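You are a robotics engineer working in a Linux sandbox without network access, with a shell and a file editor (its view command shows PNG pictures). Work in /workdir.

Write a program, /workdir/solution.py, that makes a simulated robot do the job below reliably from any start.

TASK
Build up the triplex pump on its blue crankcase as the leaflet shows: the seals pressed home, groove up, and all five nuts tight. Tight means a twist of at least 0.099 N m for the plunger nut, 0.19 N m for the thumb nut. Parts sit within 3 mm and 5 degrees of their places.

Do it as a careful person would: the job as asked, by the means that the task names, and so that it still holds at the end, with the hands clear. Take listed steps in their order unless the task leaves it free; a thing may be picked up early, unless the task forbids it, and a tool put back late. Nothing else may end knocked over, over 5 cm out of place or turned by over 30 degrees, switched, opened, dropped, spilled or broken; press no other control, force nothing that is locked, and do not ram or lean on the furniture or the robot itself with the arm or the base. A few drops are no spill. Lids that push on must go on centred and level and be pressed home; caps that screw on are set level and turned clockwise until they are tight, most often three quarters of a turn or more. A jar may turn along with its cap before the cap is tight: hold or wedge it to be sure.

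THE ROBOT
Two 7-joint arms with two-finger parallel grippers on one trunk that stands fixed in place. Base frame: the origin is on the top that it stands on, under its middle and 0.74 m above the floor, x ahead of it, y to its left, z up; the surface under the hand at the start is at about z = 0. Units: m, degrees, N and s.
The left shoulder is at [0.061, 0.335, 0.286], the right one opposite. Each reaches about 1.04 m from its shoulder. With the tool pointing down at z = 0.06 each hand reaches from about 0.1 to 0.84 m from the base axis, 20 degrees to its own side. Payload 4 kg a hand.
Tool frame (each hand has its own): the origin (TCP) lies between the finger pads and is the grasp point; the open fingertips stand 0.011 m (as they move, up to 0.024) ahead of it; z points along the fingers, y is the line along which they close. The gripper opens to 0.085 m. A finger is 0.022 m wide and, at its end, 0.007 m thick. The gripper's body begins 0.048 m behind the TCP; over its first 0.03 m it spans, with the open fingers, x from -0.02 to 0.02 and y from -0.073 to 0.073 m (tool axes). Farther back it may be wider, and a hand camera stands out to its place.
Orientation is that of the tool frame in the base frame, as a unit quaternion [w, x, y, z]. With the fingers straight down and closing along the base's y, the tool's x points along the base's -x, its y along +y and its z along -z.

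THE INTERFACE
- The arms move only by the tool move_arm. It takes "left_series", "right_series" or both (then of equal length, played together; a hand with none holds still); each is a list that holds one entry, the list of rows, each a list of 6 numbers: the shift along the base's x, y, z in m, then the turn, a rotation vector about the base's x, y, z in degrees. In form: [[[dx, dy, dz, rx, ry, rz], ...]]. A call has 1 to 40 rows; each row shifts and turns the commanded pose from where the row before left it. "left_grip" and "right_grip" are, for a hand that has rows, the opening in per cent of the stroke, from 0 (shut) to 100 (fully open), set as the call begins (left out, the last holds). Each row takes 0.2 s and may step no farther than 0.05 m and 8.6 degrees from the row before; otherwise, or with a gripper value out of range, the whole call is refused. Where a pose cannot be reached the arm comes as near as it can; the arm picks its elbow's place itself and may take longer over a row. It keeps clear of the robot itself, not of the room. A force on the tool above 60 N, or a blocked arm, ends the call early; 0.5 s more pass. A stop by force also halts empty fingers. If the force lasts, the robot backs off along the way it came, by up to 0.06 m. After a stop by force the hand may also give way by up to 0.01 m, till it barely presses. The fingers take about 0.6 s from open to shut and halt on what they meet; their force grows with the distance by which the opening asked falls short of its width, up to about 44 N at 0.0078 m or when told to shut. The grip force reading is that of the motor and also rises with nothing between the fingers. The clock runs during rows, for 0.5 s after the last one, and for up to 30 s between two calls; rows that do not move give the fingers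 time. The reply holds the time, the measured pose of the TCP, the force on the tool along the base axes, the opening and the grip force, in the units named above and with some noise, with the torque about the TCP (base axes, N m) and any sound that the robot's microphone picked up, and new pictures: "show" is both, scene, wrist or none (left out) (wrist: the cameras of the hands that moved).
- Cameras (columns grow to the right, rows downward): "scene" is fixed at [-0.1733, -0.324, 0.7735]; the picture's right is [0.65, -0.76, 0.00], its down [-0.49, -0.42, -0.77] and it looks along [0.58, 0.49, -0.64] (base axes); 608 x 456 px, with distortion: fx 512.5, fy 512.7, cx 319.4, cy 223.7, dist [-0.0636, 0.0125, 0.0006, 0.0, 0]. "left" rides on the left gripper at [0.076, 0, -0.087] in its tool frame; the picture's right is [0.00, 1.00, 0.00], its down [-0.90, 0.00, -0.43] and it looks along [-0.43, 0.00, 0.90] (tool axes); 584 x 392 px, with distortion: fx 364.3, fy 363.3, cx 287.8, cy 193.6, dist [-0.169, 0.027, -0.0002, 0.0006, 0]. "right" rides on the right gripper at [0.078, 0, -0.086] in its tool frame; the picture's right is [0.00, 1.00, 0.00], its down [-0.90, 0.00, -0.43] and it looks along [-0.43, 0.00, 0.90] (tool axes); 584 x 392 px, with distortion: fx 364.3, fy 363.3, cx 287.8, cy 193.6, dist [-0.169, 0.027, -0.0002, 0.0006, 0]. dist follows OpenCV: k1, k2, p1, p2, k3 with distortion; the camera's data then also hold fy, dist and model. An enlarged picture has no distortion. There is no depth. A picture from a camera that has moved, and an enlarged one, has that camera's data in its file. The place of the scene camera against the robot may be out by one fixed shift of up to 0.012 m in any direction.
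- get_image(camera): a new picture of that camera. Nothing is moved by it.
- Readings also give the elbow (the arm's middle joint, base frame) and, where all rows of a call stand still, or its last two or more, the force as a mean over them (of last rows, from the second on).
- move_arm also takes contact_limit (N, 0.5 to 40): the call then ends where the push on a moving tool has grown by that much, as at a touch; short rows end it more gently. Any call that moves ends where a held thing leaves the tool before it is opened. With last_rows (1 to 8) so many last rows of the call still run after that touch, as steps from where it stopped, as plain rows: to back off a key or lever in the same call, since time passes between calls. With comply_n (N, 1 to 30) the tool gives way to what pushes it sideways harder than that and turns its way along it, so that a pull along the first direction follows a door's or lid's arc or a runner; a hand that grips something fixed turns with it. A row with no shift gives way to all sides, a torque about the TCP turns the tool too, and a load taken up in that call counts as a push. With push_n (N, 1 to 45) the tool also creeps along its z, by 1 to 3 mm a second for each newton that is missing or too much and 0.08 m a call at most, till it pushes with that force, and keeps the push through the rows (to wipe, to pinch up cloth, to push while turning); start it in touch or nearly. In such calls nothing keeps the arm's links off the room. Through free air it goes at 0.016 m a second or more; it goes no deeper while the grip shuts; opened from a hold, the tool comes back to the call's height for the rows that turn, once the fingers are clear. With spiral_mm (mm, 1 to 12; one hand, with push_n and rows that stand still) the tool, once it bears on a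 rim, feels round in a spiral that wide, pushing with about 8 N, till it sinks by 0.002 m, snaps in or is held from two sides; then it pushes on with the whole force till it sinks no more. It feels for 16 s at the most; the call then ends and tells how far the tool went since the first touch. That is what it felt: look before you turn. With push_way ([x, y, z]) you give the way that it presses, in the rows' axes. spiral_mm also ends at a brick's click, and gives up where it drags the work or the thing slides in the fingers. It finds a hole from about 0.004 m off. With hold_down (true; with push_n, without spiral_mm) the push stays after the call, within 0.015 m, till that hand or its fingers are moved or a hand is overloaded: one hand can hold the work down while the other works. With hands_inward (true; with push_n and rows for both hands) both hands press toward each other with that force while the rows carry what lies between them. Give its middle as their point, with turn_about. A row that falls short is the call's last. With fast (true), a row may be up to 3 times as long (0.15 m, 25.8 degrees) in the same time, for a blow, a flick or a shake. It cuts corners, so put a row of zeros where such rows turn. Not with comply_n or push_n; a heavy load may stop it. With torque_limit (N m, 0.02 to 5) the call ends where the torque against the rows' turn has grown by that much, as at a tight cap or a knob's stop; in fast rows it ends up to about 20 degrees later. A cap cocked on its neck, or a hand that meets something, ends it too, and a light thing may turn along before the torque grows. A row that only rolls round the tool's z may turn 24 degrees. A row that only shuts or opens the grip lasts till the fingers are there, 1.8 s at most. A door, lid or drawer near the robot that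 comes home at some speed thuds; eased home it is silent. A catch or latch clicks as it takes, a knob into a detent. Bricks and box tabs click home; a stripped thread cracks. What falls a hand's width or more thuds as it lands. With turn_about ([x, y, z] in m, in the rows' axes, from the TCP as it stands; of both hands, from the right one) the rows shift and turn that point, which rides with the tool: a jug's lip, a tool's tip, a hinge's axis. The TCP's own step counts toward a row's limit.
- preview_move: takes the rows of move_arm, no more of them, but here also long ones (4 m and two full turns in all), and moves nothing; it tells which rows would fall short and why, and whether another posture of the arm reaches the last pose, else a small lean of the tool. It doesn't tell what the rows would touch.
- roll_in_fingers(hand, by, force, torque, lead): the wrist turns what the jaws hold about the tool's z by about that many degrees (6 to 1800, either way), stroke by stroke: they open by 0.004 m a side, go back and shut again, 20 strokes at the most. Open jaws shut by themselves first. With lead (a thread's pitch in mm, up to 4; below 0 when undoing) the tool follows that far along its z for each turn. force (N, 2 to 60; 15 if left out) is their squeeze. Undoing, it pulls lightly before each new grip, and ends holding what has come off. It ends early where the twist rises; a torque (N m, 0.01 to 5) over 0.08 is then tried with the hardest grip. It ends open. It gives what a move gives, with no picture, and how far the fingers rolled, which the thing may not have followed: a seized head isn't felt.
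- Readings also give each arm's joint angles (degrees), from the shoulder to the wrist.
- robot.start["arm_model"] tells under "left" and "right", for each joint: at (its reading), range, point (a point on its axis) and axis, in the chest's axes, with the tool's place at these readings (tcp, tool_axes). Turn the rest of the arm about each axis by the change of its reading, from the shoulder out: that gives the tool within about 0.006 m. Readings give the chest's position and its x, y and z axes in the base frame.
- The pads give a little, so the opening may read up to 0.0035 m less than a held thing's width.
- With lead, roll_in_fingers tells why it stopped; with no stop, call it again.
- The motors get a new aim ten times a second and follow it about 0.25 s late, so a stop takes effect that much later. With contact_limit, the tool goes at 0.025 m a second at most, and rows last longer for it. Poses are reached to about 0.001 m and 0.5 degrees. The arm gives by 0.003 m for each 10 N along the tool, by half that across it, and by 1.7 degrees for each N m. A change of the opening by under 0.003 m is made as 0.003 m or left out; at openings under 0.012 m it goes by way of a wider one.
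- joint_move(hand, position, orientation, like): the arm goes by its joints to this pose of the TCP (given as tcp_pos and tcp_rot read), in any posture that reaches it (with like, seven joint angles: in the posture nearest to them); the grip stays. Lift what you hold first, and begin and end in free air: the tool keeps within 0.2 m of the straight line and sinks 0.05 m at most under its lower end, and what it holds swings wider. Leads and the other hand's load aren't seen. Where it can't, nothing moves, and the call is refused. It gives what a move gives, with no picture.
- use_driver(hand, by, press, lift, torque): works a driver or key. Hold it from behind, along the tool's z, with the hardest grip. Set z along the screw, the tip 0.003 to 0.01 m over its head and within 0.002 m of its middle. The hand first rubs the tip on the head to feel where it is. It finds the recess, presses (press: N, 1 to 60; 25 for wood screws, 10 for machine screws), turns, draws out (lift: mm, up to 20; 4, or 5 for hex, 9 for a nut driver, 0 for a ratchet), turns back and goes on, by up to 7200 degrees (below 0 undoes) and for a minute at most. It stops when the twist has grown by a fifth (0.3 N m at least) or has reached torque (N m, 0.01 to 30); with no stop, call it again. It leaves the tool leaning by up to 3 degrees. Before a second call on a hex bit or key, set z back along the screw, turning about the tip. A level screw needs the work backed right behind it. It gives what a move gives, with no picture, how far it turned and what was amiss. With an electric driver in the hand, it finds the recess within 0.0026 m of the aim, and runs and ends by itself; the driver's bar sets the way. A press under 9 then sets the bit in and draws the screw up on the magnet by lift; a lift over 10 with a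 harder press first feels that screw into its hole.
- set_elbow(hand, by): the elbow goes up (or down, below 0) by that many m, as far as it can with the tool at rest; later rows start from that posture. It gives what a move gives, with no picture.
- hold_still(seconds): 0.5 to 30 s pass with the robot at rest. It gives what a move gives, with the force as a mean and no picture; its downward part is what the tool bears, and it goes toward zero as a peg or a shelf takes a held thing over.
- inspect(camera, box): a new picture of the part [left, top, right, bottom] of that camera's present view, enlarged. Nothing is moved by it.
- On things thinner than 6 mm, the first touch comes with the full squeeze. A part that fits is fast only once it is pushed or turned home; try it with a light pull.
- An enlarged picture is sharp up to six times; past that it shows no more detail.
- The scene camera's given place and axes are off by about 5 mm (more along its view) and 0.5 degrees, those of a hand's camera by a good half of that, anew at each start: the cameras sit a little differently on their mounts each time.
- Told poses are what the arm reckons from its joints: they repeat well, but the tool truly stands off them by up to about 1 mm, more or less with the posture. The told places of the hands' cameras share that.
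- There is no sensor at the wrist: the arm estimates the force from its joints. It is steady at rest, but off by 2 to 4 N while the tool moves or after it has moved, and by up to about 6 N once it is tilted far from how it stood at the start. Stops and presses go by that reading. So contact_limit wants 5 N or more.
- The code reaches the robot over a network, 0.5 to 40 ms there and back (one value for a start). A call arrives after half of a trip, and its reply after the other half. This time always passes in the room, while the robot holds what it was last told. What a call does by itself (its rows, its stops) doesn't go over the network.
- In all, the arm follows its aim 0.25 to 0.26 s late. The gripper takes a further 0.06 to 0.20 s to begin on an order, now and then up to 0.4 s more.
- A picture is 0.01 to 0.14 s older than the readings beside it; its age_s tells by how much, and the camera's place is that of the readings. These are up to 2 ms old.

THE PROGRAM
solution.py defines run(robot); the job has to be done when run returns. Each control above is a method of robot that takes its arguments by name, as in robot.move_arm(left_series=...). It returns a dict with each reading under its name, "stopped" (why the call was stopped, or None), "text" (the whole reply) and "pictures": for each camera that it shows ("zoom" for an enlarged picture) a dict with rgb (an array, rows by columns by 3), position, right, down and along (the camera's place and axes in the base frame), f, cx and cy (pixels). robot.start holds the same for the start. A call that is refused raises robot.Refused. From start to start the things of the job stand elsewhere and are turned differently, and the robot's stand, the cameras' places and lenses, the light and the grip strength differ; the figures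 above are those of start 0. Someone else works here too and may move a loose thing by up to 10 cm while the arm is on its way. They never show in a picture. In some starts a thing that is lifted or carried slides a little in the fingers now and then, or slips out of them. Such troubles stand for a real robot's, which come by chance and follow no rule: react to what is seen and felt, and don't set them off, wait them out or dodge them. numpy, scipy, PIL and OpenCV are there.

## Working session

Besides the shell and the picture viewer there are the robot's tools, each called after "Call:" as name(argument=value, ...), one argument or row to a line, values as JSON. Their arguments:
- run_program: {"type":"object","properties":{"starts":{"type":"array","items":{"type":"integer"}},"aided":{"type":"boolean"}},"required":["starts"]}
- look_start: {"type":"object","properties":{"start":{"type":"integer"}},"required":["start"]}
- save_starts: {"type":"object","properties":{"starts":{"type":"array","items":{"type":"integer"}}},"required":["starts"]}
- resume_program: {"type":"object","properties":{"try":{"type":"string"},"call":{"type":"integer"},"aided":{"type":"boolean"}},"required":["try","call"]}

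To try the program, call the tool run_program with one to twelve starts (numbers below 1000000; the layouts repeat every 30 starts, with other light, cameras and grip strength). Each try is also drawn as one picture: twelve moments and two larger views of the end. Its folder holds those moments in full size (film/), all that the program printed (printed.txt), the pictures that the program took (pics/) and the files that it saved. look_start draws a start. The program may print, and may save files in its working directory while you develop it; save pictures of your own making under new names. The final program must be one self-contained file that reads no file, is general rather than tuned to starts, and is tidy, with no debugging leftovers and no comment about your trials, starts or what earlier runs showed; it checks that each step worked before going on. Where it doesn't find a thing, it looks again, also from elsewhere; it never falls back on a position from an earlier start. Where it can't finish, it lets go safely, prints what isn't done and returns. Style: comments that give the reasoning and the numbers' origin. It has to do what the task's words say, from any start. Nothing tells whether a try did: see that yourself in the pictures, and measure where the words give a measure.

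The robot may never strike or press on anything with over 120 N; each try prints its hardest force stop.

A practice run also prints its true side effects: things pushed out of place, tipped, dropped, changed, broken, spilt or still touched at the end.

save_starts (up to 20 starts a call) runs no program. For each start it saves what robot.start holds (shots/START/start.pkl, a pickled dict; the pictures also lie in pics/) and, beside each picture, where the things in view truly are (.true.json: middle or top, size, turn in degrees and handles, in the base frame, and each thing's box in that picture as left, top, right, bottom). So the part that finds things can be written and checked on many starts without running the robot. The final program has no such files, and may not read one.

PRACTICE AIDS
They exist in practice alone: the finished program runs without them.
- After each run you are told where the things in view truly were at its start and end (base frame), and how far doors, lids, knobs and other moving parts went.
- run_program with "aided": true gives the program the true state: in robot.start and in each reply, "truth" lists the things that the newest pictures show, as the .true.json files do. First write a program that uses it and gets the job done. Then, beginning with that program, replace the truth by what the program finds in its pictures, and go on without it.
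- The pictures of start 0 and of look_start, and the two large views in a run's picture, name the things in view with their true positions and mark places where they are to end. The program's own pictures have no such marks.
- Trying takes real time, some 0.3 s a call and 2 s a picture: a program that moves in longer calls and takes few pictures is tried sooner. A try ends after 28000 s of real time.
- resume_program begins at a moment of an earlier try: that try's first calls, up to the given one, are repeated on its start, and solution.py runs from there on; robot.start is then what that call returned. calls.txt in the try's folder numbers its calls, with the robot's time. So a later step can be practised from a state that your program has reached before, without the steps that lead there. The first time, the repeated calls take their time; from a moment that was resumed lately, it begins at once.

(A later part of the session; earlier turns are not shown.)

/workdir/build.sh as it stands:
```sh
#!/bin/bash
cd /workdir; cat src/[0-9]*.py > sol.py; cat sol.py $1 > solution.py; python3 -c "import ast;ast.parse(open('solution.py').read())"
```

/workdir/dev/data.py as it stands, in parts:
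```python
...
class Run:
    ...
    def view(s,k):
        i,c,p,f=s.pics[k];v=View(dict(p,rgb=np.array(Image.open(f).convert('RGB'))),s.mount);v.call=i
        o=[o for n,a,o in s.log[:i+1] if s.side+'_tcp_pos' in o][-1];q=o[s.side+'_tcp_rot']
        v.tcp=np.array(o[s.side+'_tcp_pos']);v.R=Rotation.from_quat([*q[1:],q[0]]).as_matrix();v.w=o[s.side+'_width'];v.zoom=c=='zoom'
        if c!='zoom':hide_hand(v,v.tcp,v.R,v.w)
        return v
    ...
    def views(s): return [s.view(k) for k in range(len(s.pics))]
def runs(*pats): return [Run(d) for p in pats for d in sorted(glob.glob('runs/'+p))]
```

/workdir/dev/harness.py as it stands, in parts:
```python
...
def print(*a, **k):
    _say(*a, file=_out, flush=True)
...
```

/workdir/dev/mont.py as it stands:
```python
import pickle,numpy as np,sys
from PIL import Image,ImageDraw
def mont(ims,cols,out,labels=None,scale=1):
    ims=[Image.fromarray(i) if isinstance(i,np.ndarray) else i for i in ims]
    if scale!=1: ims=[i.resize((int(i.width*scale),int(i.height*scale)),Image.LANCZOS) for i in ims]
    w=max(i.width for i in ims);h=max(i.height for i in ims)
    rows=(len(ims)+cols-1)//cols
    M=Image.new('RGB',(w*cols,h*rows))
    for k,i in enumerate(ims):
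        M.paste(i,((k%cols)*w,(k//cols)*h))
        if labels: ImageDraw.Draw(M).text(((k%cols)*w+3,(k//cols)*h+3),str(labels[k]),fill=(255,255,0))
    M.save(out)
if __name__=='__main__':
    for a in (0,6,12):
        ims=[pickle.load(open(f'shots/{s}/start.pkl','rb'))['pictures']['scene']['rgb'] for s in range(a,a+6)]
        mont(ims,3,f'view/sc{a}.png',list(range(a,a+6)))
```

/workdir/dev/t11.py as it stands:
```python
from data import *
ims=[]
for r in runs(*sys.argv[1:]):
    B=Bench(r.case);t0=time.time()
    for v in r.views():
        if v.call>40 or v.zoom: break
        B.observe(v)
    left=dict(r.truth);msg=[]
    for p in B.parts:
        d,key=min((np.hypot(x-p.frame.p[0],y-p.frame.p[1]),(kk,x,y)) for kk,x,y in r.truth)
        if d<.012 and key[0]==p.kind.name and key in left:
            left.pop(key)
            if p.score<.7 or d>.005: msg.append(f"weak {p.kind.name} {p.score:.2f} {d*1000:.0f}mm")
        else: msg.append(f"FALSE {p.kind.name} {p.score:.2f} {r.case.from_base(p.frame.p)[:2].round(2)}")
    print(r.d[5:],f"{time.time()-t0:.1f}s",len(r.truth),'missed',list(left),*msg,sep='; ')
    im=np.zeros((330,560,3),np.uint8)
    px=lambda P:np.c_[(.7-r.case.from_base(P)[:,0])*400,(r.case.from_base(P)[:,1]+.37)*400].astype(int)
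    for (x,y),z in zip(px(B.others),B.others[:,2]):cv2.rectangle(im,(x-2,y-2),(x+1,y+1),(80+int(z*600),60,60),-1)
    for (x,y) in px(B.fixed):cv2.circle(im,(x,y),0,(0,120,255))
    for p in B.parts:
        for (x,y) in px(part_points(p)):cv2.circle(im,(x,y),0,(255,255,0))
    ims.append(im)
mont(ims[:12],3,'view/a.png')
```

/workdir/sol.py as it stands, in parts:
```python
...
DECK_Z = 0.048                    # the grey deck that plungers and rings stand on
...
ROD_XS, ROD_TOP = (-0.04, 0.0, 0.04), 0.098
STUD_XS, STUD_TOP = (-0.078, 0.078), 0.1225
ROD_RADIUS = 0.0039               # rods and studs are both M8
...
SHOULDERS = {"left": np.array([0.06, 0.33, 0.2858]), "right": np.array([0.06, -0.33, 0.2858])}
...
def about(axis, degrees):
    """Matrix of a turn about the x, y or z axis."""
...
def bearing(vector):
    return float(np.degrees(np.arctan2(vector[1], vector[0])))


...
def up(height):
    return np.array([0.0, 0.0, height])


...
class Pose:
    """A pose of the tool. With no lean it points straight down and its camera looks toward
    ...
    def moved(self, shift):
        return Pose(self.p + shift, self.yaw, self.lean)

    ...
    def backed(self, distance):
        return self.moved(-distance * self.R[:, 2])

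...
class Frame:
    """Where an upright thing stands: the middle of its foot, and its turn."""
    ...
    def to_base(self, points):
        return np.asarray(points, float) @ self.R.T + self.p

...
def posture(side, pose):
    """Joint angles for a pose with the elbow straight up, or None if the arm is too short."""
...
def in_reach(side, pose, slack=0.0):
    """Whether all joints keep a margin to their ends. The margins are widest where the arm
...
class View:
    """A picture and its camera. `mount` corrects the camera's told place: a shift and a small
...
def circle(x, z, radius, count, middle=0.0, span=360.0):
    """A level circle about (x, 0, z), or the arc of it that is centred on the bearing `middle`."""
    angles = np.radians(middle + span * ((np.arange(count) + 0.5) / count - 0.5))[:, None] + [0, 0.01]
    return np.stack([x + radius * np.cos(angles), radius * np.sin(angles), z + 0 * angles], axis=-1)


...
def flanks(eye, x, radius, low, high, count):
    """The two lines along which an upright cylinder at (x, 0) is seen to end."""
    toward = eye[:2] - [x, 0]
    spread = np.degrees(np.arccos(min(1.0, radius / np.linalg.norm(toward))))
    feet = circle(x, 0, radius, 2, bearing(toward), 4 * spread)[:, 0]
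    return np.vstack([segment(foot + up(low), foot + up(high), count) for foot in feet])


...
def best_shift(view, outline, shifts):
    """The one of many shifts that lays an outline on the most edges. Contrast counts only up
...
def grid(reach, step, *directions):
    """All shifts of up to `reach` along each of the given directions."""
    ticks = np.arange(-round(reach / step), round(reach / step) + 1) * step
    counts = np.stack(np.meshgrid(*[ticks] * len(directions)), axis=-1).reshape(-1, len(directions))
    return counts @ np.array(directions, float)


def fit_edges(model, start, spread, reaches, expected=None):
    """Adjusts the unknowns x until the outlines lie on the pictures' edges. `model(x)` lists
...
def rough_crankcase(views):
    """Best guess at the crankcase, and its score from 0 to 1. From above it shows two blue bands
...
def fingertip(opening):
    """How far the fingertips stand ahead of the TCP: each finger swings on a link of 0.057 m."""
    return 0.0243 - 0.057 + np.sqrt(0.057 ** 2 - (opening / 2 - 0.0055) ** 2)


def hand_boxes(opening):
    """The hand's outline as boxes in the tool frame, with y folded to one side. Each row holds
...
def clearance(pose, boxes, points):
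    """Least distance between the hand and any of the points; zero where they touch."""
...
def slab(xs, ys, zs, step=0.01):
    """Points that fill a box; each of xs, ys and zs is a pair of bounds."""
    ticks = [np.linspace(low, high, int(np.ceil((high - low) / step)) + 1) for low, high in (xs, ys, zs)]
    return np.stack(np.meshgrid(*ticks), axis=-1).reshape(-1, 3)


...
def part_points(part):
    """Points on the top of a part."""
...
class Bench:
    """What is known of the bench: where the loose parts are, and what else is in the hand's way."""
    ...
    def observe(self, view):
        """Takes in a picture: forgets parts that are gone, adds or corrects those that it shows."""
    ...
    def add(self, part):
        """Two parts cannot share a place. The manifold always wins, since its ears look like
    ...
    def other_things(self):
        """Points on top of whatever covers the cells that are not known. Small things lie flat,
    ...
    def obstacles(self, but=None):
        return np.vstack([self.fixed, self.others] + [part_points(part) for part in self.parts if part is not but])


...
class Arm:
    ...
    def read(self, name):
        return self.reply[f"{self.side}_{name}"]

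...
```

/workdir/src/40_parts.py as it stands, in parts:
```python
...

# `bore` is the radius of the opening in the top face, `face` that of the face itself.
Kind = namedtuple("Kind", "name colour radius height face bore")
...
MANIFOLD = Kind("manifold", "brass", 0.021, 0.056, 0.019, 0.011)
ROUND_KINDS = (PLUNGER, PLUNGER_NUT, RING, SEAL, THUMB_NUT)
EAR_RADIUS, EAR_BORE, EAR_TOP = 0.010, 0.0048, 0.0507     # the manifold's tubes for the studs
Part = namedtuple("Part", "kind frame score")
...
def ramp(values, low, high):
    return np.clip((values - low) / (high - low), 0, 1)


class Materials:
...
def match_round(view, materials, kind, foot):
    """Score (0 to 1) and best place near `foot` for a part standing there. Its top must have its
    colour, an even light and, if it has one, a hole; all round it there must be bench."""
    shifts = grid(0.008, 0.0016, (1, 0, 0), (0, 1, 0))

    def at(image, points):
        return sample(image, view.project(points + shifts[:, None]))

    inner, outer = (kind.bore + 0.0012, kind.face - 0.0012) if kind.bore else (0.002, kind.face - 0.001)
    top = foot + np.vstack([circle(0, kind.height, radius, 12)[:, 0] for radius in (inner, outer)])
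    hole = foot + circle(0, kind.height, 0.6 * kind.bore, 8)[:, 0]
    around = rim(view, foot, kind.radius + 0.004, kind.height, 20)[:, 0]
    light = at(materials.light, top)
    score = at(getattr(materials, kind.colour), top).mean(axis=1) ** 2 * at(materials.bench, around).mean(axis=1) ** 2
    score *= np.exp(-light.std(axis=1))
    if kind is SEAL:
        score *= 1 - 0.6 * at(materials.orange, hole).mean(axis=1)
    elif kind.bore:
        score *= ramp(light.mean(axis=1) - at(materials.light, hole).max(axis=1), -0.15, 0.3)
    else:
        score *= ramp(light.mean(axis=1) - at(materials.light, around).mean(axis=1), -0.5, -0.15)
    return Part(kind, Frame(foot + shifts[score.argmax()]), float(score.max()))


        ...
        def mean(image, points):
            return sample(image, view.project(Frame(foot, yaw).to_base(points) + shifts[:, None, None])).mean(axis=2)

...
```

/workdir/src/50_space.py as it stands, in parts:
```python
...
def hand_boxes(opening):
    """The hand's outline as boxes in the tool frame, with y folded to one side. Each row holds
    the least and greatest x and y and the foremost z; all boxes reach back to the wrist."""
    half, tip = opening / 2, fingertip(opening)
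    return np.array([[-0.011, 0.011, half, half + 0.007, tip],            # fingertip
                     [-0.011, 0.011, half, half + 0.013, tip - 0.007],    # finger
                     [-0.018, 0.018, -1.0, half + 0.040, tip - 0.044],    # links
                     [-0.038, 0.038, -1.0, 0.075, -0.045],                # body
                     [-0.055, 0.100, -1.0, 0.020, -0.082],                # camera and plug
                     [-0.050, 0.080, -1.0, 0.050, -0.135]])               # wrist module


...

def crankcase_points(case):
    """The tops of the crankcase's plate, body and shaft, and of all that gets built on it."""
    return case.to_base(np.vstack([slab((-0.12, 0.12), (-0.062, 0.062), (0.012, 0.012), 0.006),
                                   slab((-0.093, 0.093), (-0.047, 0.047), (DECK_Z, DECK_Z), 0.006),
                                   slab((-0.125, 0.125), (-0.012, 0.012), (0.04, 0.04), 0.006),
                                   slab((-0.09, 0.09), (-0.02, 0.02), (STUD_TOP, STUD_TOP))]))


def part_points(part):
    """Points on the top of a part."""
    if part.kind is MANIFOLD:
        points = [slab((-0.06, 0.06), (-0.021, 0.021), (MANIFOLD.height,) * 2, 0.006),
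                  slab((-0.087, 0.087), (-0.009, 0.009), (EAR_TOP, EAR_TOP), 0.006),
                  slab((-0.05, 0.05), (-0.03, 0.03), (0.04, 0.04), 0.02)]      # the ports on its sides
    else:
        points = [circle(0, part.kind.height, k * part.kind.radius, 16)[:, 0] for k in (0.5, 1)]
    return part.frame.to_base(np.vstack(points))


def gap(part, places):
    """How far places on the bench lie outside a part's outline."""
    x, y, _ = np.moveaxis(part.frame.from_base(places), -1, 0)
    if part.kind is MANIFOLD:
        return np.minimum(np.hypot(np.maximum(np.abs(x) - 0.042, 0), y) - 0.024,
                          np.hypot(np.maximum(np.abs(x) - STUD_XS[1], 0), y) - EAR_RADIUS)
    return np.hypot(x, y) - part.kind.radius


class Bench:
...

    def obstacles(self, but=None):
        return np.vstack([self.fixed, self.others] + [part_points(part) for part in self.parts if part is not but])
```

View /workdir/view/a.png

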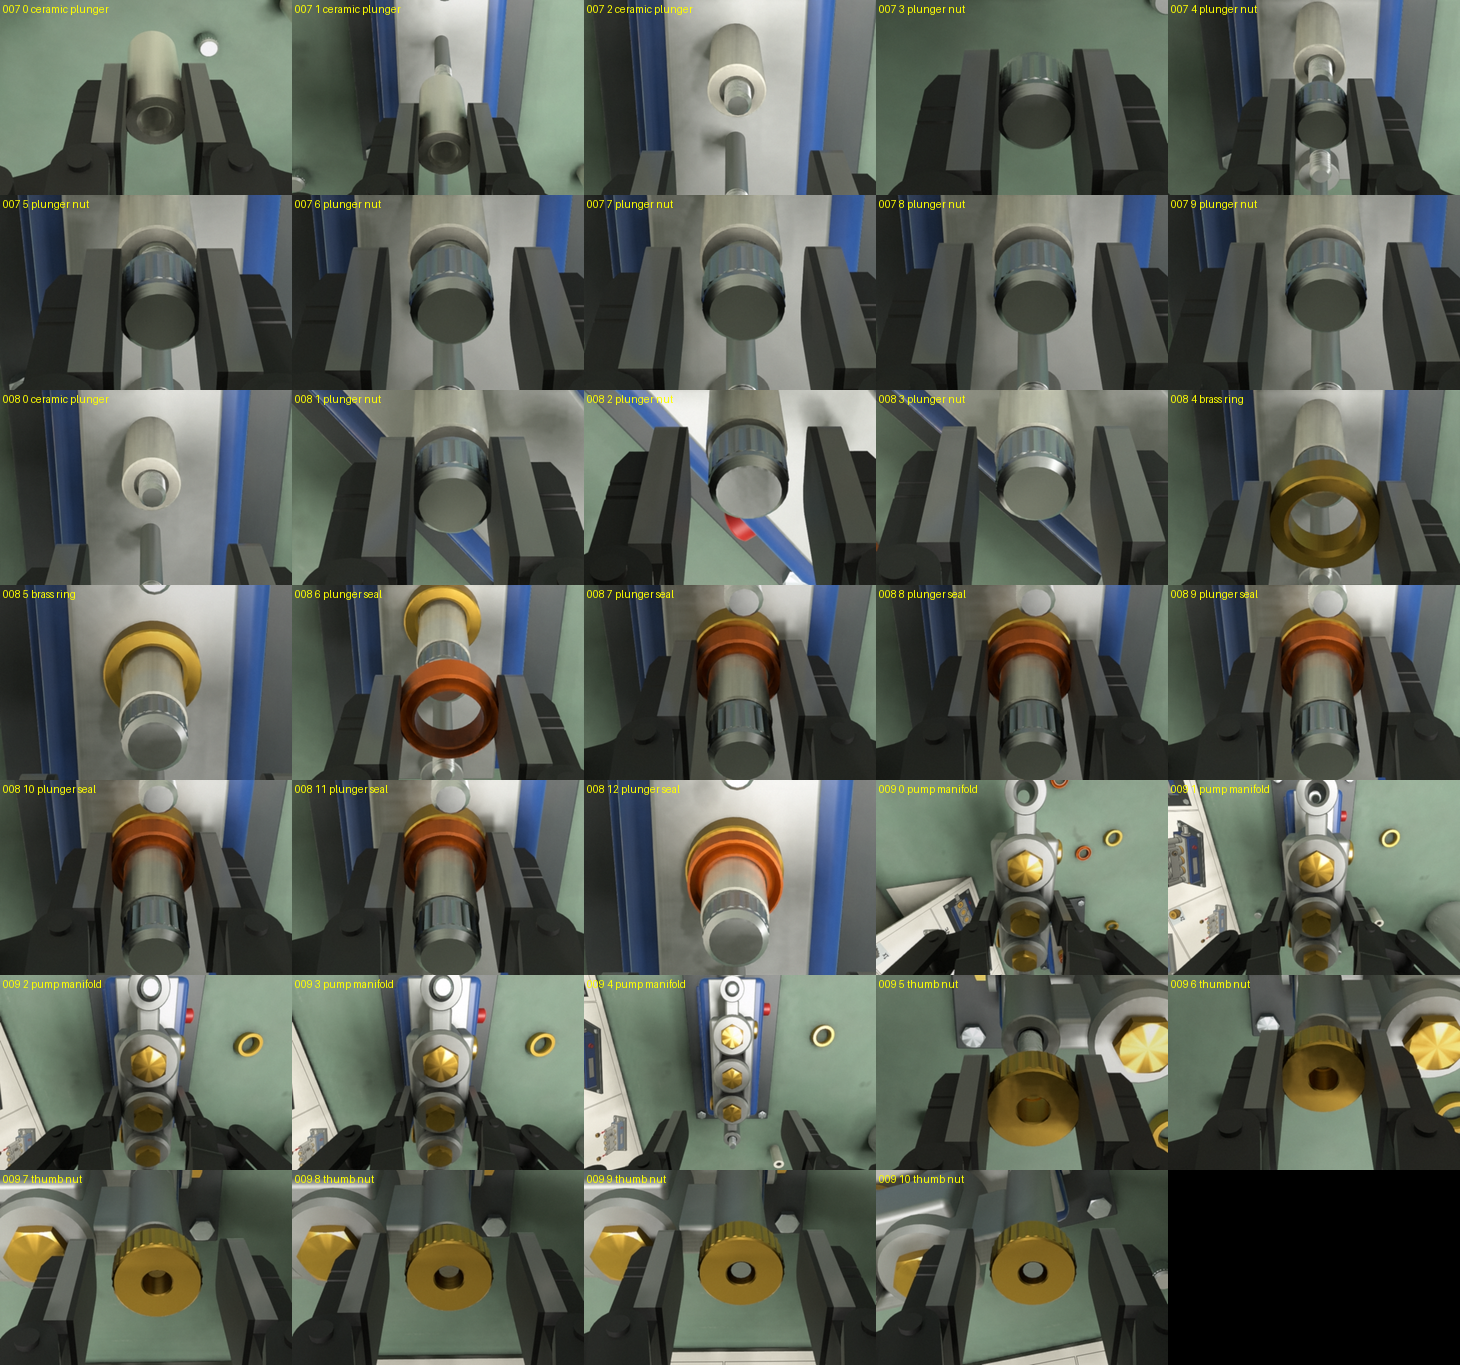

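```bash
cd /workdir && python3 - <<'E'
import sys;sys.path[:0]=['.','dev']
import pickle,numpy as np
from mont import *
L=pickle.load(open(f'runs/009_start0/log.pkl','rb'))
mont([L[k]['pic']['rgb'][:,150:450] for k in (0,1,4)],3,'view/a.png',None,1.7)
E
ls pics | head
```

```text
(no output)
```

View /workdir/view/a.png

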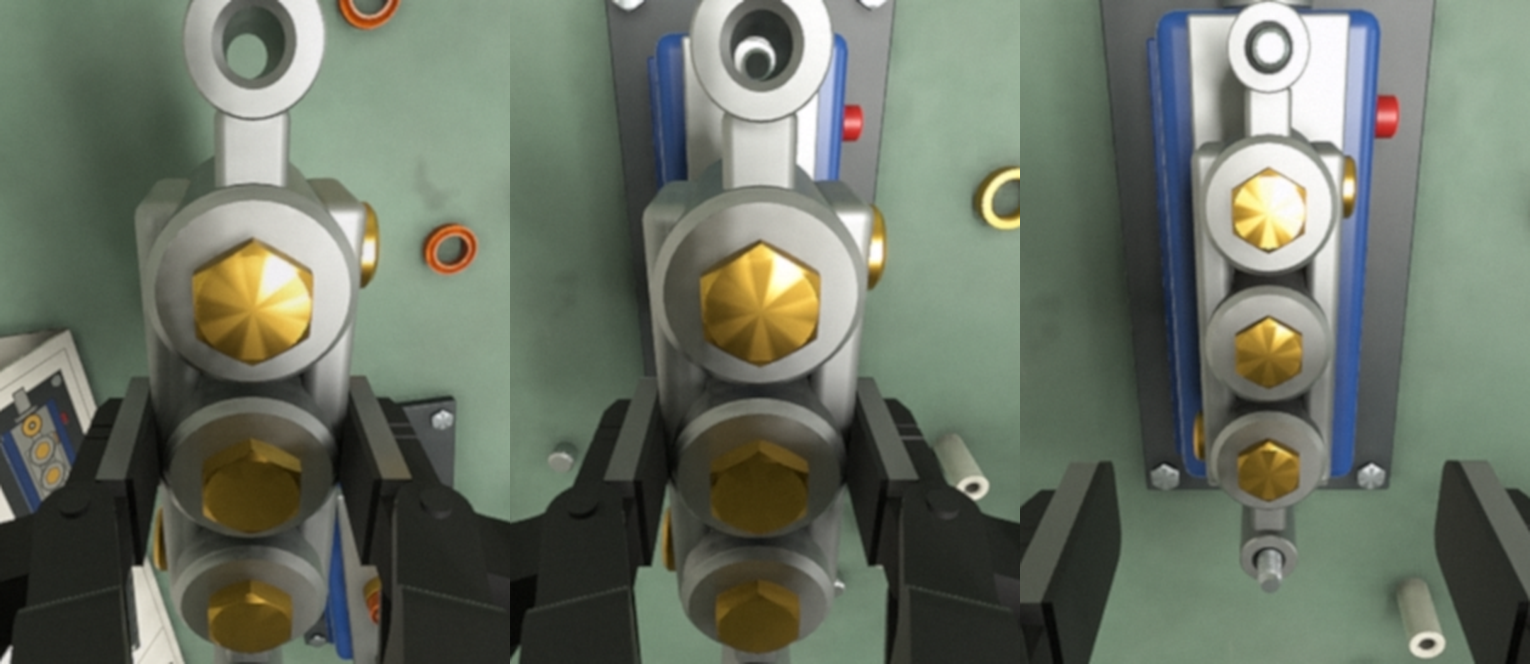

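```bash
cd /workdir && python3 - <<'E'
import re
p='src/40_parts.py';s=open(p).read()
s=s.replace('''    score = at(getattr(materials, kind.colour), top).mean(axis=1) ** 2 * at(materials.bench, around).mean(axis=1) ** 2
    score *= np.exp(-light.std(axis=1))
''','''    free = at(materials.bench, around).mean(axis=1)
    score = (at(getattr(materials, kind.colour), top).mean(axis=1) * free) ** 2 * np.exp(-light.std(axis=1))
''')
s=s.replace('''    else:
        score *= ramp(light.mean(axis=1) - at(materials.light, around).mean(axis=1), -0.5, -0.15)
''','''    else:                                         # any pale corner has a plain top: it must stand quite free
        score *= ramp(free, 0.7, 0.95) * ramp(light.mean(axis=1) - at(materials.light, around).mean(axis=1), -0.5, -0.15)
''')
open(p,'w').write(s)
E
./build.sh dev/harness.py && python3 dev/t11.py '011*' '010_start1'; python3 - <<'E'
import pickle
L=pickle.load(open('/workdir/runs/011_start0/log.pkl','rb'))
print(L[-2][2].keys()); print(L[-2][2]['text'][:900])
E
grep -h -i "snap" runs/008_start0/printed.txt | cut -c1-300
```

```text
dict_keys(['stopped', 'text', 't', 'left_tcp_pos', 'left_tcp_rot', 'left_contact_force', 'left_mean force', 'left_ft_torque', 'left_width', 'left_finger_force', 'left_joint angles', 'left_elbow', 'right_tcp_pos', 'right_tcp_rot', 'right_contact_force', 'right_mean force', 'right_ft_torque', 'right_width', 'right_finger_force', 'right_joint angles', 'right_elbow', "left joints allow a turn about the tool's z of", 'chest position', 'chest axes', 'truth', 'pictures'])
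t: 46.3
left_tcp_pos: [0.4618, 0.2248, 0.3099]
left_tcp_rot: [-0.181, -0.682, 0.684, -0.184]
left_contact_force: [-3.2, 3.0, 0.2]
left_mean force: [-2.82, 2.5, -0.38]
left_ft_torque: [-0.49, -0.37, 0.26]
left_width: 0.0852
left_finger_force: 0.0
left_joint angles: [-3.5, 15.2, 4.7, 96.0, -32.0, 75.8, 108.4]
left_elbow: [0.17, 0.342, 0.692]
right_tcp_pos: [0.1794, 0.0724, 0.9855]
right_tcp_rot: [-0.474, 0.488, 0.365, 0.636]
right_contact_force: [0.7, -0.6, -1.6]
right_mean force: [0.71, -0.64, -1.49]
right_ft_torque: [0.13, -0.48, 0.26]
right_width: 0.0852
right_finger_force: 0.0
right_joint angles: [72.3, -15.1, -0.2, 62.2, -2.1, 28.0, 1.7]
right_elbow: [0.0319, -0.4359, 0.692]
left joints allow a turn about the tool's z of: [70.0, -310.0]
chest position: [0.0001, -0.0, 0.2858]
chest axes: [[1.0, 0.0, 0.0], [0.0, 1.0, 0.0], [0.0, 0.0, 1.0]]
seal 15 t 221.2 p [0.3607, 0.1697, 0.0832] F [-3.0, 0.8, -2.1] Tz 0.01 w 0.0272 43.6 j7 -1.5 60.8 stopped in row 4 (left hand): the force on the tool changed by as much ['heard: snap']Traceback (most recent call last):
  File "/workdir/dev/t11.py", line 3, in <module>
    for r in runs(*sys.argv[1:]):
             ~~~~^^^^^^^^^^^^^^^
  File "/workdir/dev/data.py", line 29, in runs
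    def runs(*pats): return [Run(d) for p in pats for d in sorted(glob.glob('runs/'+p))]
                             ~~~^^^
  File "/workdir/dev/data.py", line 9, in __init__
    s.d=d=d if d.startswith('runs') else 'runs/'+d;s.log=pickle.load(open(d+'/log.pkl','rb'));txt=open(d+'/debug.txt').read()
                                                                                                  ~~~~^^^^^^^^^^^^^^^^
FileNotFoundError: [Errno 2] No such file or directory: 'runs/010_start1/debug.txt'
```

```bash
cd /workdir && python3 dev/t11.py '011*'
```

```text
011_start0; 2.2s; 15; missed; []
011_start10; 2.4s; 15; missed; []
011_start12; 2.4s; 15; missed; []; weak brass ring 0.42 3mm
011_start16; 2.3s; 15; missed; [('plunger', 0.024, -0.115), ('plunger', -0.004, -0.182)]
011_start2; 2.4s; 15; missed; []; weak brass ring 0.47 2mm
011_start3; 2.8s; 15; missed; []; weak plunger 0.43 1mm
011_start4; 2.5s; 15; missed; []
011_start5; 2.6s; 15; missed; []
011_start6; 2.2s; 15; missed; []
011_start7; 2.3s; 15; missed; []; weak brass ring 0.60 3mm
011_start8; 2.8s; 15; missed; []
011_start9; 2.6s; 15; missed; []
```

```bash
cd /workdir && python3 - <<'E'
p='src/40_parts.py';s=open(p).read()
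old=s[s.index('# `bore` is the radius'):s.index('ROUND_KINDS')]
new='''# `face` is the radius of the top face and `bore` that of the opening in it. The fingertips go
# down to `tips` above the part's foot: low enough for a firm hold, and high enough to stay off
# what lies under the part once it is home.
Kind = namedtuple("Kind", "name colour radius height face bore tips")
PLUNGER = Kind("plunger", "pale", 0.009, 0.040, 0.009, 0.0053, 0.018)
PLUNGER_NUT = Kind("plunger nut", "pale", 0.008, 0.013, 0.0062, 0.0, 0.004)
RING = Kind("brass ring", "brass", 0.015, 0.010, 0.0145, 0.0105, 0.002)
SEAL = Kind("seal", "orange", 0.014, 0.009, 0.014, 0.0090, 0.002)
THUMB_NUT = Kind("thumb nut", "brass", 0.013, 0.014, 0.0123, 0.0045, 0.007)
MANIFOLD = Kind("manifold", "brass", 0.021, 0.056, 0.019, 0.011, 0.025)
'''
s=s.replace(old,new);open(p,'w').write(s)
E
cat > src/65_grip.py <<'E'


# ---------------------------------------------------------------------------------------------
# Measuring and gripping a part

# The circles that show on each kind: middle along the part, radius, height, and which of it is
# seen: all, only the half toward the camera, or (inside a bore) only the half away from it.
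ALL, NEAR, FAR = (0, 360), (0, 150), (180, 120)
RIMS = {
    PLUNGER: [(0, 0.009, 0.040, ALL), (0, 0.0055, 0.040, ALL), (0, 0.009, 0.0, NEAR)],
    PLUNGER_NUT: [(0, 0.0062, 0.013, ALL), (0, 0.008, 0.011, ALL), (0, 0.008, 0.0005, NEAR)],
    RING: [(0, 0.015, 0.0095, ALL), (0, 0.011, 0.010, ALL), (0, 0.015, 0.0005, NEAR), (0, 0.0095, 0.001, FAR)],
    SEAL: [(0, 0.014, 0.009, ALL), (0, 0.014, 0.0005, NEAR), (0, 0.009, 0.0005, FAR)],
    THUMB_NUT: [(0, 0.0125, 0.014, ALL), (0, 0.0045, 0.014, ALL), (0, 0.013, 0.0005, NEAR)],
    MANIFOLD: ([(x, 0.018, 0.050, ALL) for x in ROD_XS]
               + [(x, radius, EAR_TOP, ALL) for x in STUD_XS for radius in (EAR_RADIUS, 0.0055)]),
}


def part_outline(view, kind, foot, axes):
    """The edges of a part with its foot and its axes so placed, as a view would show them."""
    eye = (view.eye - foot) @ axes
    edges = [circle(x, z, radius, span // 10, bearing(eye - [x, 0, 0]) + middle, span)
             for x, radius, z, (middle, span) in RIMS[kind]]
    if kind is PLUNGER:
        edges.append(flanks(eye, 0, kind.radius, 0.001, kind.tips - 0.003, 8))
    return np.vstack(edges) @ axes.T + foot


def locate(view, part):
    """A standing part's place to a fraction of a pixel, and the share of its outline that shows."""
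    def model(x):
        yield view, part_outline(view, part.kind, part.frame.p + x[:3], about("z", part.frame.yaw + x[3]))

    shift, _ = best_shift(view, next(model(np.zeros(4)))[1], grid(0.003, 0.0005, (1, 0, 0), (0, 1, 0)))
    x, share = fit_edges(model, [*shift, 0], [0.003, 0.003, 0.0002, 2.0], (4, 3, 2, 1.5))
    return part._replace(frame=Frame(part.frame.p + x[:3], part.frame.yaw + x[3])), share


def open_width(kind):
    """Jaws that pass a part with 8 mm on each side."""
    return 2 * kind.radius + 0.016


def grip_pose(part, yaw, lean):
    """A leaning fingertip has one low corner, which must stay 2 mm above the bench; the part is
    then taken nearer to that corner, where the pad reaches further down its side."""
    kind, slant = part.kind, np.sin(np.radians(lean))
    pose = Pose(part.frame.p + up(max(kind.tips, 0.002 + 0.007 * abs(slant))), yaw, lean)
    return pose.backed(fingertip(2 * kind.radius)).moved(-0.004 * np.sign(lean) * pose.R[:, 0])


def hover_pose(pose):
    """From here the camera has the whole of the part that the pose is to grip in its picture."""
    return pose.moved(up(0.07) + 0.015 * pose.R[:, 0])


def room_to_grip(side, part, pose, points):
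    """Least clearance of the open hand at a part, or 0 where the arm cannot do it."""
    boxes, hover = hand_boxes(open_width(part.kind)), hover_pose(pose)
    if not (in_reach(side, pose) and in_reach(side, hover, 0.5)):
        return 0.0
    camera_height = (pose.p + pose.R @ [boxes[4, 1], 0, boxes[4, 4]])[2]
    return min(clearance(pose, boxes, points), clearance(hover, boxes, points), camera_height - 0.01,
               4 * clearance(pose, boxes[2:], part_points(part)))


def grips(side, part, points):
    """Costs and poses of the ways to grip a part: best upright, roomy, and with the wrist near
    the middle of its range."""
    points = points[np.linalg.norm(points - part.frame.p, axis=1) < 0.5]
    yaws = part.frame.yaw + np.array([0, 180]) if part.kind is MANIFOLD else np.arange(0, 360, 10)
    options = []
    for lean in (0, 8, -8, 16, -16, 24, -24, 32, -32, -40):
        if not options or min(cost for cost, _ in options) > abs(lean) / 8:
            for pose in (grip_pose(part, yaw, lean) for yaw in yaws):
                room = room_to_grip(side, part, pose, points)
                if room > 0.003:
                    options.append((abs(lean) / 8 + 0.008 / min(room, 0.025) + abs(posture(side, pose)[6]) / 500, pose))
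    return options


class Hold:
    """How a part sits in the fingers: its foot in the tool frame, and the lean that the tool
    needs to have it upright."""

    def __init__(self, kind, foot, lean):
        self.kind, self.foot, self.lean = kind, np.array(foot, float), float(lean)

    def pose_for(self, place, yaw):
        """The pose of the tool that stands the part on a place."""
        pose = Pose(place, yaw, self.lean)
        return pose.moved(-pose.R @ self.foot)

    def placed(self, arm):
        """Foot and axes of the part in the base frame."""
        return arm.p + arm.R @ self.foot, arm.R @ Pose(up(0), 0, self.lean).R.T

    def corners(self):
        """Corners of the box round the part, in the tool frame."""
        radius = self.kind.radius
        half = (STUD_XS[1] + EAR_RADIUS, 0.028) if self.kind is MANIFOLD else (radius, radius)
        box = slab((-half[0], half[0]), (-half[1], half[1]), (0, self.kind.height), step=1.0)
        return box @ Pose(up(0), 0, self.lean).R + self.foot

    def boxes(self):
        low, high = self.corners().min(axis=0), self.corners().max(axis=0)
        return np.vstack([hand_boxes(2 * self.kind.radius), [low[0], high[0], -1.0, high[1], high[2]]])

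    def measured(self, view, arm):
        """The hold as an enlarged picture shows it, and the share of the outline that fits."""
        def model(x):
            yield view, part_outline(view, self.kind, *Hold(self.kind, x[:3], x[3]).placed(arm))

        expected = np.r_[self.foot, self.lean]
        shift, _ = best_shift(view, next(model(expected))[1], grid(0.008, 0.0005, arm.R[:, 0], arm.R[:, 2]))
        start = expected + np.r_[shift @ arm.R, 0]
        x, share = fit_edges(model, start, [0.004, 0.001, 0.004, 5.0], (8, 6, 4, 3, 2, 2), expected)
        return Hold(self.kind, x[:3], x[3]), share
E
./build.sh dev/harness.py
cat > dev/t12.py <<'E'
from data import *
for r in runs(*sys.argv[1:]):
    B=Bench(r.case)
    for v in r.views():
        if v.call>40 or v.zoom: break
        B.observe(v)
    K={k.name:k for k in (*ROUND_KINDS,MANIFOLD)}
    for (n,x,y),t in r.truth.items():
        if min(np.hypot(x-p.frame.p[0],y-p.frame.p[1]) for p in B.parts)>.012: B.add(Part(K[n],Frame([x,y,0],t['yaw']),.9))
    B.others=B.other_things();out=[];t0=time.time()
    for kind in (PLUNGER,PLUNGER_NUT,RING,SEAL,MANIFOLD,THUMB_NUT):
        while any(p.kind is kind for p in B.parts):
            o=[(c,q,p) for p in B.parts if p.kind is kind for c,q in grips(r.side,p,B.obstacles(p))]
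            if not o:
                for p in B.parts:
                    if p.kind is kind: out.append(f"NONE {kind.name} {p.frame.p[:2].round(3)} other:{len(grips('left' if r.side=='right' else 'right',p,B.obstacles(p)))}")
                B.parts=[p for p in B.parts if p.kind is not kind];break
            c,q,p=min(o,key=lambda o:o[0]);room=room_to_grip(r.side,p,q,B.obstacles(p))
            if q.lean or room<.012: out.append(f"{kind.name} lean {q.lean:.0f} room {room*1000:.0f}")
            B.parts=[x for x in B.parts if x is not p]
    print(r.d[5:],r.side,f"{time.time()-t0:.0f}s",*out,sep='; ')
E
python3 dev/t12.py '011*'
```

```text
011_start0; left; 1s; plunger lean 8 room 34; plunger lean 16 room 27; brass ring lean 8 room 24; seal lean 0 room 11; seal lean 0 room 4; thumb nut lean 8 room 14
011_start10; left; 1s; plunger lean 16 room 24; plunger lean 16 room 7; plunger nut lean 16 room 24; plunger nut lean 24 room 30; NONE brass ring [0.266 0.311] other:7; thumb nut lean 8 room 14
011_start12; right; 1s
011_start16; right; 1s; NONE plunger [ 0.024 -0.115] other:4; NONE plunger [-0.004 -0.182] other:0; brass ring lean 8 room 78; NONE brass ring [ 0.245 -0.228] other:4; manifold lean 0 room 8; thumb nut lean 8 room 28; thumb nut lean 24 room 22
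011_start2; left; 1s; plunger lean 8 room 22; plunger lean 16 room 50; NONE plunger [0.202 0.292] other:1; plunger nut lean 32 room 9; brass ring lean 8 room 9; brass ring lean 32 room 29; seal lean 24 room 45; thumb nut lean 32 room 15
011_start3; left; 1s; plunger lean 8 room 8; plunger lean 16 room 30; plunger nut lean 24 room 6; plunger nut lean 32 room 15; seal lean 8 room 18; thumb nut lean 32 room 33
011_start4; right; 1s; plunger lean 32 room 30; brass ring lean 24 room 29; seal lean 8 room 25; thumb nut lean 32 room 5
011_start5; left; 1s; plunger lean 24 room 52; plunger lean 24 room 7; plunger nut lean 8 room 27; plunger nut lean 16 room 24; thumb nut lean 8 room 14; thumb nut lean 24 room 34
011_start6; left; 1s; plunger nut lean 24 room 49; plunger nut lean 32 room 35; seal lean 16 room 43; manifold lean 0 room 10
011_start7; left; 1s; plunger lean 16 room 31; plunger nut lean 0 room 10; seal lean 16 room 7
011_start8; right; 1s; plunger nut lean 8 room 26; plunger nut lean 8 room 10; brass ring lean 8 room 70; manifold lean 0 room 10
011_start9; left; 1s; plunger lean 8 room 38; plunger lean 16 room 15; plunger nut lean 24 room 26; brass ring lean 0 room 7; brass ring lean 16 room 8; thumb nut lean 32 room 35
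```

```bash
cd /workdir && cat > dev/t13.py <<'E'
from data import *
for name,xy in (('011_start10',(.266,.311)),('011_start2',(.202,.292)),('011_start16',(.024,-.115)),('011_start16',(-.004,-.182)),('011_start16',(.245,-.228))):
    r=Run(name);B=Bench(r.case)
    for v in r.views():B.observe(v)
    K={k.name:k for k in (*ROUND_KINDS,MANIFOLD)}
    for (n,x,y),t in r.truth.items():
        if min(np.hypot(x-p.frame.p[0],y-p.frame.p[1]) for p in B.parts)>.012: B.add(Part(K[n],Frame([x,y,0],t['yaw']),.9))
    B.others=B.other_things()
    p=min(B.parts,key=lambda p:np.hypot(*(p.frame.p[:2]-xy)))
    print(name,p.kind.name,xy,'r',np.linalg.norm((p.frame.p-SHOULDERS[r.side])[:2]).round(3),'near',[(q.kind.name,(q.frame.p-p.frame.p)[:2].round(3)) for q in B.parts if 0<np.linalg.norm(q.frame.p-p.frame.p)<.11])
    P=np.vstack([part_points(q) for q in B.parts if q is not p]);bx=hand_boxes(open_width(p.kind));rows=[]
    for lean in (0,8,-8,16,-16,24,-24,32,-32,-40,-48):
        for yaw in range(0,360,10):
            g=grip_pose(p,yaw,lean);h=hover_pose(g)
            if in_reach(r.side,g,.5):
                c=[clearance(g,bx,X)*1000 for X in (B.fixed,B.others,P)]+[clearance(h,bx,B.obstacles(p))*1000]
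                rows.append((min(c[0],c[2]),lean,yaw,in_reach(r.side,g),in_reach(r.side,h,.5),np.round(c),posture(r.side,g).round(),posture(r.side,h).round()))
    for x in sorted(rows,key=lambda x:-x[0])[:4]:print('   ',*x[1:])
E
python3 dev/t13.py
```

```text
011_start10 brass ring (0.266, 0.311) r 0.207 near [('thumb nut', array([0.016, 0.067])), ('plunger', array([-0.008, -0.076])), ('plunger nut', array([-0.078,  0.053])), ('plunger nut', array([-0.03 ,  0.069]))]
    16 110 True True [  0. 100.  22.   0.] [ 23.  33.   0. 142.  36.  20.  11.] [ 26.  20.   0. 137.  19.  36.  28.]
    16 120 True True [  0. 100.  20.   1.] [ 21.  33.   0. 140.  28.  22.  12.] [ 23.  21.   0. 135.  16.  38.  24.]
    16 130 True True [  0. 100.  19.   3.] [ 18.  34.   0. 138.  22.  23.  11.] [ 20.  22.   0. 133.  13.  39.  19.]
    16 140 True True [  0. 100.   9.   4.] [ 15.  34.   0. 137.  16.  25.   9.] [ 17.  23.   0. 132.  10.  41.  15.]
011_start2 plunger (0.202, 0.292) r 0.147 near [('brass ring', array([-0.055,  0.095])), ('plunger nut', array([0.008, 0.076]))]
    32 90 False True [  4. 100.  58.  13.] [ 56.  38.   0. 143.  35.  31.  -1.] [ 58.  25.   0. 139.  23.  46.  12.]
    24 120 True True [  0. 100.  47.   9.] [ 36.  33.   0. 142.  20.  29.   4.] [ 37.  21.   0. 137.  13.  46.  12.]
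    24 130 True True [  0. 100.  45.   9.] [ 32.  33.   0. 140.  15.  30.   4.] [ 32.  22.   0. 135.  10.  47.   9.]
    24 140 True True [  0. 100.  43.   9.] [ 27.  34.   0. 139.  10.  31.   3.] [ 27.  22.   0. 134.   7.  48.   7.]
011_start16 plunger (0.024, -0.115) r 0.218 near [('plunger', array([-0.028, -0.067]))]
    24 10 False True [11.  0. 13.  0.] [131.  33.   0. 143.  52.  26.   8.] [133.  20.   0. 138.  32.  40.  29.]
    32 180 False True [10.  9. 34. 24.] [ 57.  38.   0. 143. -58.  32.   1.] [ 55.  25.   0. 139. -40.  43. -19.]
    32 10 True True [13.  0.  9.  0.] [138.  38.   0. 139.  48.  34.   5.] [140.  26.   0. 135.  34.  46.  20.]
    24 0 True True [ 9.  0. 14.  0.] [128.  34.   0. 139.  41.  29.  12.] [130.  22.   0. 135.  27.  43.  27.]
011_start16 plunger (-0.004, -0.182) r 0.161 near [('plunger', array([0.028, 0.067]))]
    32 10 True True [41.  0. 36.  0.] [153.  38.   0. 141.  36.  33.   1.] [155.  25.   0. 137.  25.  47.  13.]
    32 0 True True [48.  0. 34.  0.] [148.  38.   0. 138.  29.  35.   3.] [149.  27.   0. 134.  21.  49.  13.]
    32 350 True True [58.  0. 32.  0.] [143.  38.   0. 136.  23.  38.   5.] [144.  28.   0. 132.  17.  51.  12.]
    24 350 True True [49.  0. 30.  0.] [139.  33.   0. 142.  26.  28.   6.] [140.  21.   0. 137.  17.  45.  16.]
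011_start16 brass ring (0.245, -0.228) r 0.211 near [('thumb nut', array([-0.091,  0.01 ]))]
    8 190 False True [ 0.  0. 61. 11.] [ 26.  31.   0. 143.  -9.  14.  -7.] [ 25.  18.   0. 136.  -4.  33. -12.]
    8 200 True True [ 0.  0. 56. 11.] [ 27.  31.   0. 142.  -4.  14.  -3.] [ 27.  18.   0. 136.  -2.  33.  -5.]
    8 210 True True [ 0.  1. 50. 14.] [ 29.  31.   0. 142.   1.  14.   0.] [ 29.  18.   0. 136.   0.  33.   1.]
    8 220 True True [ 0.  6. 45. 21.] [ 31.  31.   0. 142.   5.  14.   4.] [ 31.  18.   0. 136.   2.  33.   7.]
```

```bash
cd /workdir && grep -H '^case' runs/011*/debug.txt | cut -c1-150; python3 - <<'E'
import sys;sys.path[:0]=['.','dev']
from data import *
for s in range(30):
    st=pickle.load(open(f'shots/{s}/start.pkl','rb'))
    c,sc=rough_crankcase([View(p) for p in st['pictures'].values()])
    print(s,c.p[:2].round(2),c.yaw,[np.linalg.norm((SHOULDERS[h]-c.p)[:2]).round(2) for h in SHOULDERS],end=' | ')
E
```

```text
runs/011_start0/debug.txt:case 0.7370813488960266 [0.3616 0.17   0.    ] 90.1483823314584 [-2.7958  1.3819  5.6637  0.1043  0.4766  1.1178] 0.79804878
runs/011_start10/debug.txt:case 0.6093880534172058 [0.3599 0.2204 0.    ] 89.90488540842499 [ 3.638  -1.385   4.7659 -2.4405 -5.2515 -3.0844] 0.767804
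runs/011_start12/debug.txt:case 0.6051931381225586 [ 0.4161 -0.1912 -0.    ] 135.2048906295588 [-1.0631  3.2765 -1.4726 -5.9368 -3.0789 -0.9679] 0.749
runs/011_start16/debug.txt:case 0.6969802379608154 [ 0.3482 -0.1902 -0.    ] 134.83508558125283 [-2.0291  0.3735 -3.2174  4.0545  0.7754  1.0847] 0.83
runs/011_start2/debug.txt:case 0.6810507774353027 [0.3099 0.2696 0.    ] 89.96747760669206 [ 3.9208  0.8904  4.079   4.9623  0.078  -0.7282] 0.8043902
runs/011_start3/debug.txt:case 0.6856889724731445 [ 0.3603  0.2203 -0.    ] 89.83182193567828 [-0.6243  2.4046 -0.6278 -0.9764 -2.0557 -0.1927] 0.8463
runs/011_start4/debug.txt:case 0.7017497420310974 [ 0.4185 -0.2615 -0.    ] 135.23581013489365 [-3.3875  3.4424 -1.8407  0.3143  4.8356  3.2308] 0.786
runs/011_start5/debug.txt:case 0.6951909065246582 [0.3609 0.1689 0.    ] 89.82954287772795 [-0.1531 -1.7829  1.2461 -6.0362 -0.2161  0.0126] 0.8424390
runs/011_start6/debug.txt:case 0.7510502934455872 [0.3602 0.1696 0.    ] 89.97962536566509 [-1.7331  0.1011  3.8816  1.8361  1.2967  1.2592] 0.8409756
runs/011_start7/debug.txt:case 0.7309330105781555 [ 0.3605  0.1698 -0.    ] 90.21382040295224 [ 0.4574  0.632  -1.3992  2.9797 -0.6376 -0.3085] 0.8317
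runs/011_start8/debug.txt:case 0.7598397731781006 [ 0.4179 -0.1913 -0.    ] 135.0000155462089 [-0.6495  1.29   -0.5281  3.0924 -0.6776 -0.0185] 0.8019
runs/011_start9/debug.txt:case 0.6232484579086304 [0.3596 0.1703 0.    ] 90.23575547237313 [-2.2071 -0.5171  0.1062 -2.8818 -3.7581 -0.6712] 0.8360975
0 [0.36 0.17] 90.0 [np.float64(0.34), np.float64(0.58)] | 1 [0.36 0.27] 90.0 [np.float64(0.31), np.float64(0.67)] | 2 [0.31 0.27] 90.0 [np.float64(0.26), np.float64(0.65)] | 3 [0.36 0.21] 90.0 [np.float64(0.32), np.float64(0.62)] | 4 [ 0.42 -0.26] 132.0 [np.float64(0.69), np.float64(0.37)] | 5 [0.36 0.17] 90.0 [np.float64(0.34), np.float64(0.58)] | 6 [0.36 0.17] 90.0 [np.float64(0.34), np.float64(0.58)] | 7 [0.36 0.17] 90.0 [np.float64(0.34), np.float64(0.58)] | 8 [ 0.42 -0.19] 135.0 [np.float64(0.63), np.float64(0.39)] | 9 [0.36 0.16] 90.0 [np.float64(0.34), np.float64(0.58)] | 10 [0.36 0.22] 90.0 [np.float64(0.32), np.float64(0.62)] | 11 [0.36 0.17] 90.0 [np.float64(0.34), np.float64(0.58)] | 12 [ 0.42 -0.2 ] 132.0 [np.float64(0.64), np.float64(0.38)] | 13 [0.36 0.22] 90.0 [np.float64(0.32), np.float64(0.63)] | 14 [0.36 0.16] 90.0 [np.float64(0.34), np.float64(0.57)] | 15 [0.36 0.17] 90.0 [np.float64(0.34), np.float64(0.58)] | 16 [ 0.36 -0.2 ] 135.0 [np.float64(0.61), np.float64(0.33)] | 17 [ 0.43 -0.2 ] 135.0 [np.float64(0.64), np.float64(0.39)] | 18 [0.31 0.22] 90.0 [np.float64(0.28), np.float64(0.6)] | 19 [0.36 0.23] 90.0 [np.float64(0.32), np.float64(0.63)] | 20 [ 0.49 -0.26] 135.0 [np.float64(0.73), np.float64(0.43)] | 21 [0.36 0.17] 90.0 [np.float64(0.34), np.float64(0.59)] | 22 [ 0.44 -0.2 ] 135.0 [np.float64(0.65), np.float64(0.4)] | 23 [0.36 0.17] 90.0 [np.float64(0.34), np.float64(0.58)] | 24 [ 0.42 -0.2 ] 135.0 [np.float64(0.64), np.float64(0.39)] | 25 [ 0.35 -0.12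] 135.0 [np.float64(0.53), np.float64(0.36)] | 26 [0.36 0.22] 90.0 [np.float64(0.32), np.float64(0.62)] | 27 [ 0.42 -0.18] 135.0 [np.float64(0.63), np.float64(0.39)] | 28 [ 0.42 -0.19] 132.0 [np.float64(0.63), np.float64(0.39)] | 29 [ 0.42 -0.19] 135.0 [np.float64(0.64), np.float64(0.38)] | 
```

```bash
cd /workdir && python3 - <<'E'
p='src/50_space.py';s=open(p).read()
s=s.replace('''                     [-0.038, 0.038, -1.0, 0.075, -0.045],                # body
''','''                     [-0.021, 0.021, -1.0, 0.074, -0.047],                # palm
                     [-0.039, 0.039, -1.0, 0.074, -0.077],                # body
''')
old=s[s.index('def crankcase_points'):s.index('def gap(')]
new='''def crankcase_points(case):
    """The crankcase's plate with its bolts, its body and shaft, and its rods and studs."""
    posts = [circle(x, z, ROD_RADIUS, 6)[:, 0] for xs, top in ((ROD_XS, ROD_TOP), (STUD_XS, STUD_TOP))
             for x in xs for z in np.arange(top, DECK_Z, -0.012)]
    return case.to_base(np.vstack([slab((-0.12, 0.12), (-0.062, 0.062), (0.012, 0.012), 0.006),
                                   slab((-0.093, 0.093), (-0.044, 0.044), (0.03, DECK_Z), 0.009),
                                   slab((-0.06, 0.06), (-0.055, 0.055), (0.032, 0.032), 0.009),
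                                   slab((-0.125, 0.125), (-0.012, 0.012), (0.04, 0.04), 0.006), *posts]))


def part_points(part):
    """Points on the top of a part, and on its side if it is tall."""
    kind = part.kind
    if kind is MANIFOLD:
        points = [slab((-0.06, 0.06), (-0.021, 0.021), (kind.height,) * 2, 0.006),
                  slab((-0.087, 0.087), (-0.009, 0.009), (0.02, EAR_TOP), 0.008),
                  slab((-0.05, 0.05), (-0.026, 0.026), (0.04, 0.04), 0.01)]      # the ports on its sides
    else:
        points = [circle(0, z, kind.radius, 16)[:, 0] for z in np.arange(kind.height, 0.005, -0.012)]
    return part.frame.to_base(np.vstack(points))


'''
s=s.replace(old,new)
s=s.replace('''    def obstacles(self, but=None):''','''    def build_on(self, part):
        self.fixed = np.vstack([self.fixed, part_points(part)])

    def obstacles(self, but=None):''')
open(p,'w').write(s)
p='src/65_grip.py';s=open(p).read()
s=s.replace("boxes[4, 1], 0, boxes[4, 4]","boxes[5, 1], 0, boxes[5, 4]")
open(p,'w').write(s)
p='dev/t12.py';s=open(p).read()
s=s.replace("    B.others=B.other_things();out","    B.known|=np.linalg.norm(B.cells-[0,-.15,0],axis=-1)<.15;B.others=B.other_things();out")
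s=s.replace("    print(r.d[5:]","""        for x in {MANIFOLD:[0],THUMB_NUT:STUD_XS}.get(kind,ROD_XS): B.build_on(Part(kind,Frame(r.case.to_base([x,0,{PLUNGER_NUT:.088,SEAL:.058,MANIFOLD:.058,THUMB_NUT:.1087}.get(kind,.048)]),r.case.yaw),1))
    print(r.d[5:]""")
open(p,'w').write(s)
E
./build.sh dev/harness.py; python3 dev/t12.py '011*'
```

```text
011_start0; left; 1s; plunger lean 8 room 34; plunger lean 16 room 29; brass ring lean 8 room 23; seal lean 0 room 4; thumb nut lean 8 room 14
011_start10; left; 1s; plunger lean 8 room 13; plunger lean 16 room 55; plunger nut lean 16 room 25; plunger nut lean 24 room 38; brass ring lean 16 room 5; thumb nut lean 8 room 17
011_start12; right; 0s
011_start16; right; 1s; plunger lean 24 room 13; NONE plunger [ 0.024 -0.115] other:26; brass ring lean 8 room 84; NONE brass ring [ 0.245 -0.228] other:6; thumb nut lean 8 room 29; thumb nut lean 24 room 28
011_start2; left; 1s; plunger lean 8 room 22; plunger lean 16 room 50; plunger lean 24 room 5; plunger nut lean 32 room 9; brass ring lean 8 room 9; brass ring lean 32 room 26; seal lean 24 room 45; thumb nut lean 32 room 26
011_start3; left; 1s; plunger lean 0 room 6; plunger lean 16 room 32; plunger nut lean 16 room 6; plunger nut lean 32 room 17; seal lean 8 room 29; thumb nut lean 32 room 36
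011_start4; right; 1s; plunger lean 32 room 28; brass ring lean 24 room 35; seal lean 8 room 36; thumb nut lean 24 room 20
011_start5; left; 1s; plunger lean 24 room 52; plunger lean 16 room 5; plunger nut lean 8 room 41; plunger nut lean 16 room 27; thumb nut lean 8 room 14; thumb nut lean 24 room 26
011_start6; left; 1s; plunger nut lean 24 room 53; plunger nut lean 32 room 35; seal lean 16 room 51
011_start7; left; 1s; plunger lean 16 room 45; seal lean 16 room 8
011_start8; right; 1s; plunger nut lean 8 room 28; plunger nut lean 8 room 16; brass ring lean 8 room 70
011_start9; left; 1s; plunger lean 8 room 41; plunger lean 16 room 28; plunger nut lean 24 room 26; brass ring lean 0 room 7; brass ring lean 8 room 7; thumb nut lean 32 room 35
```

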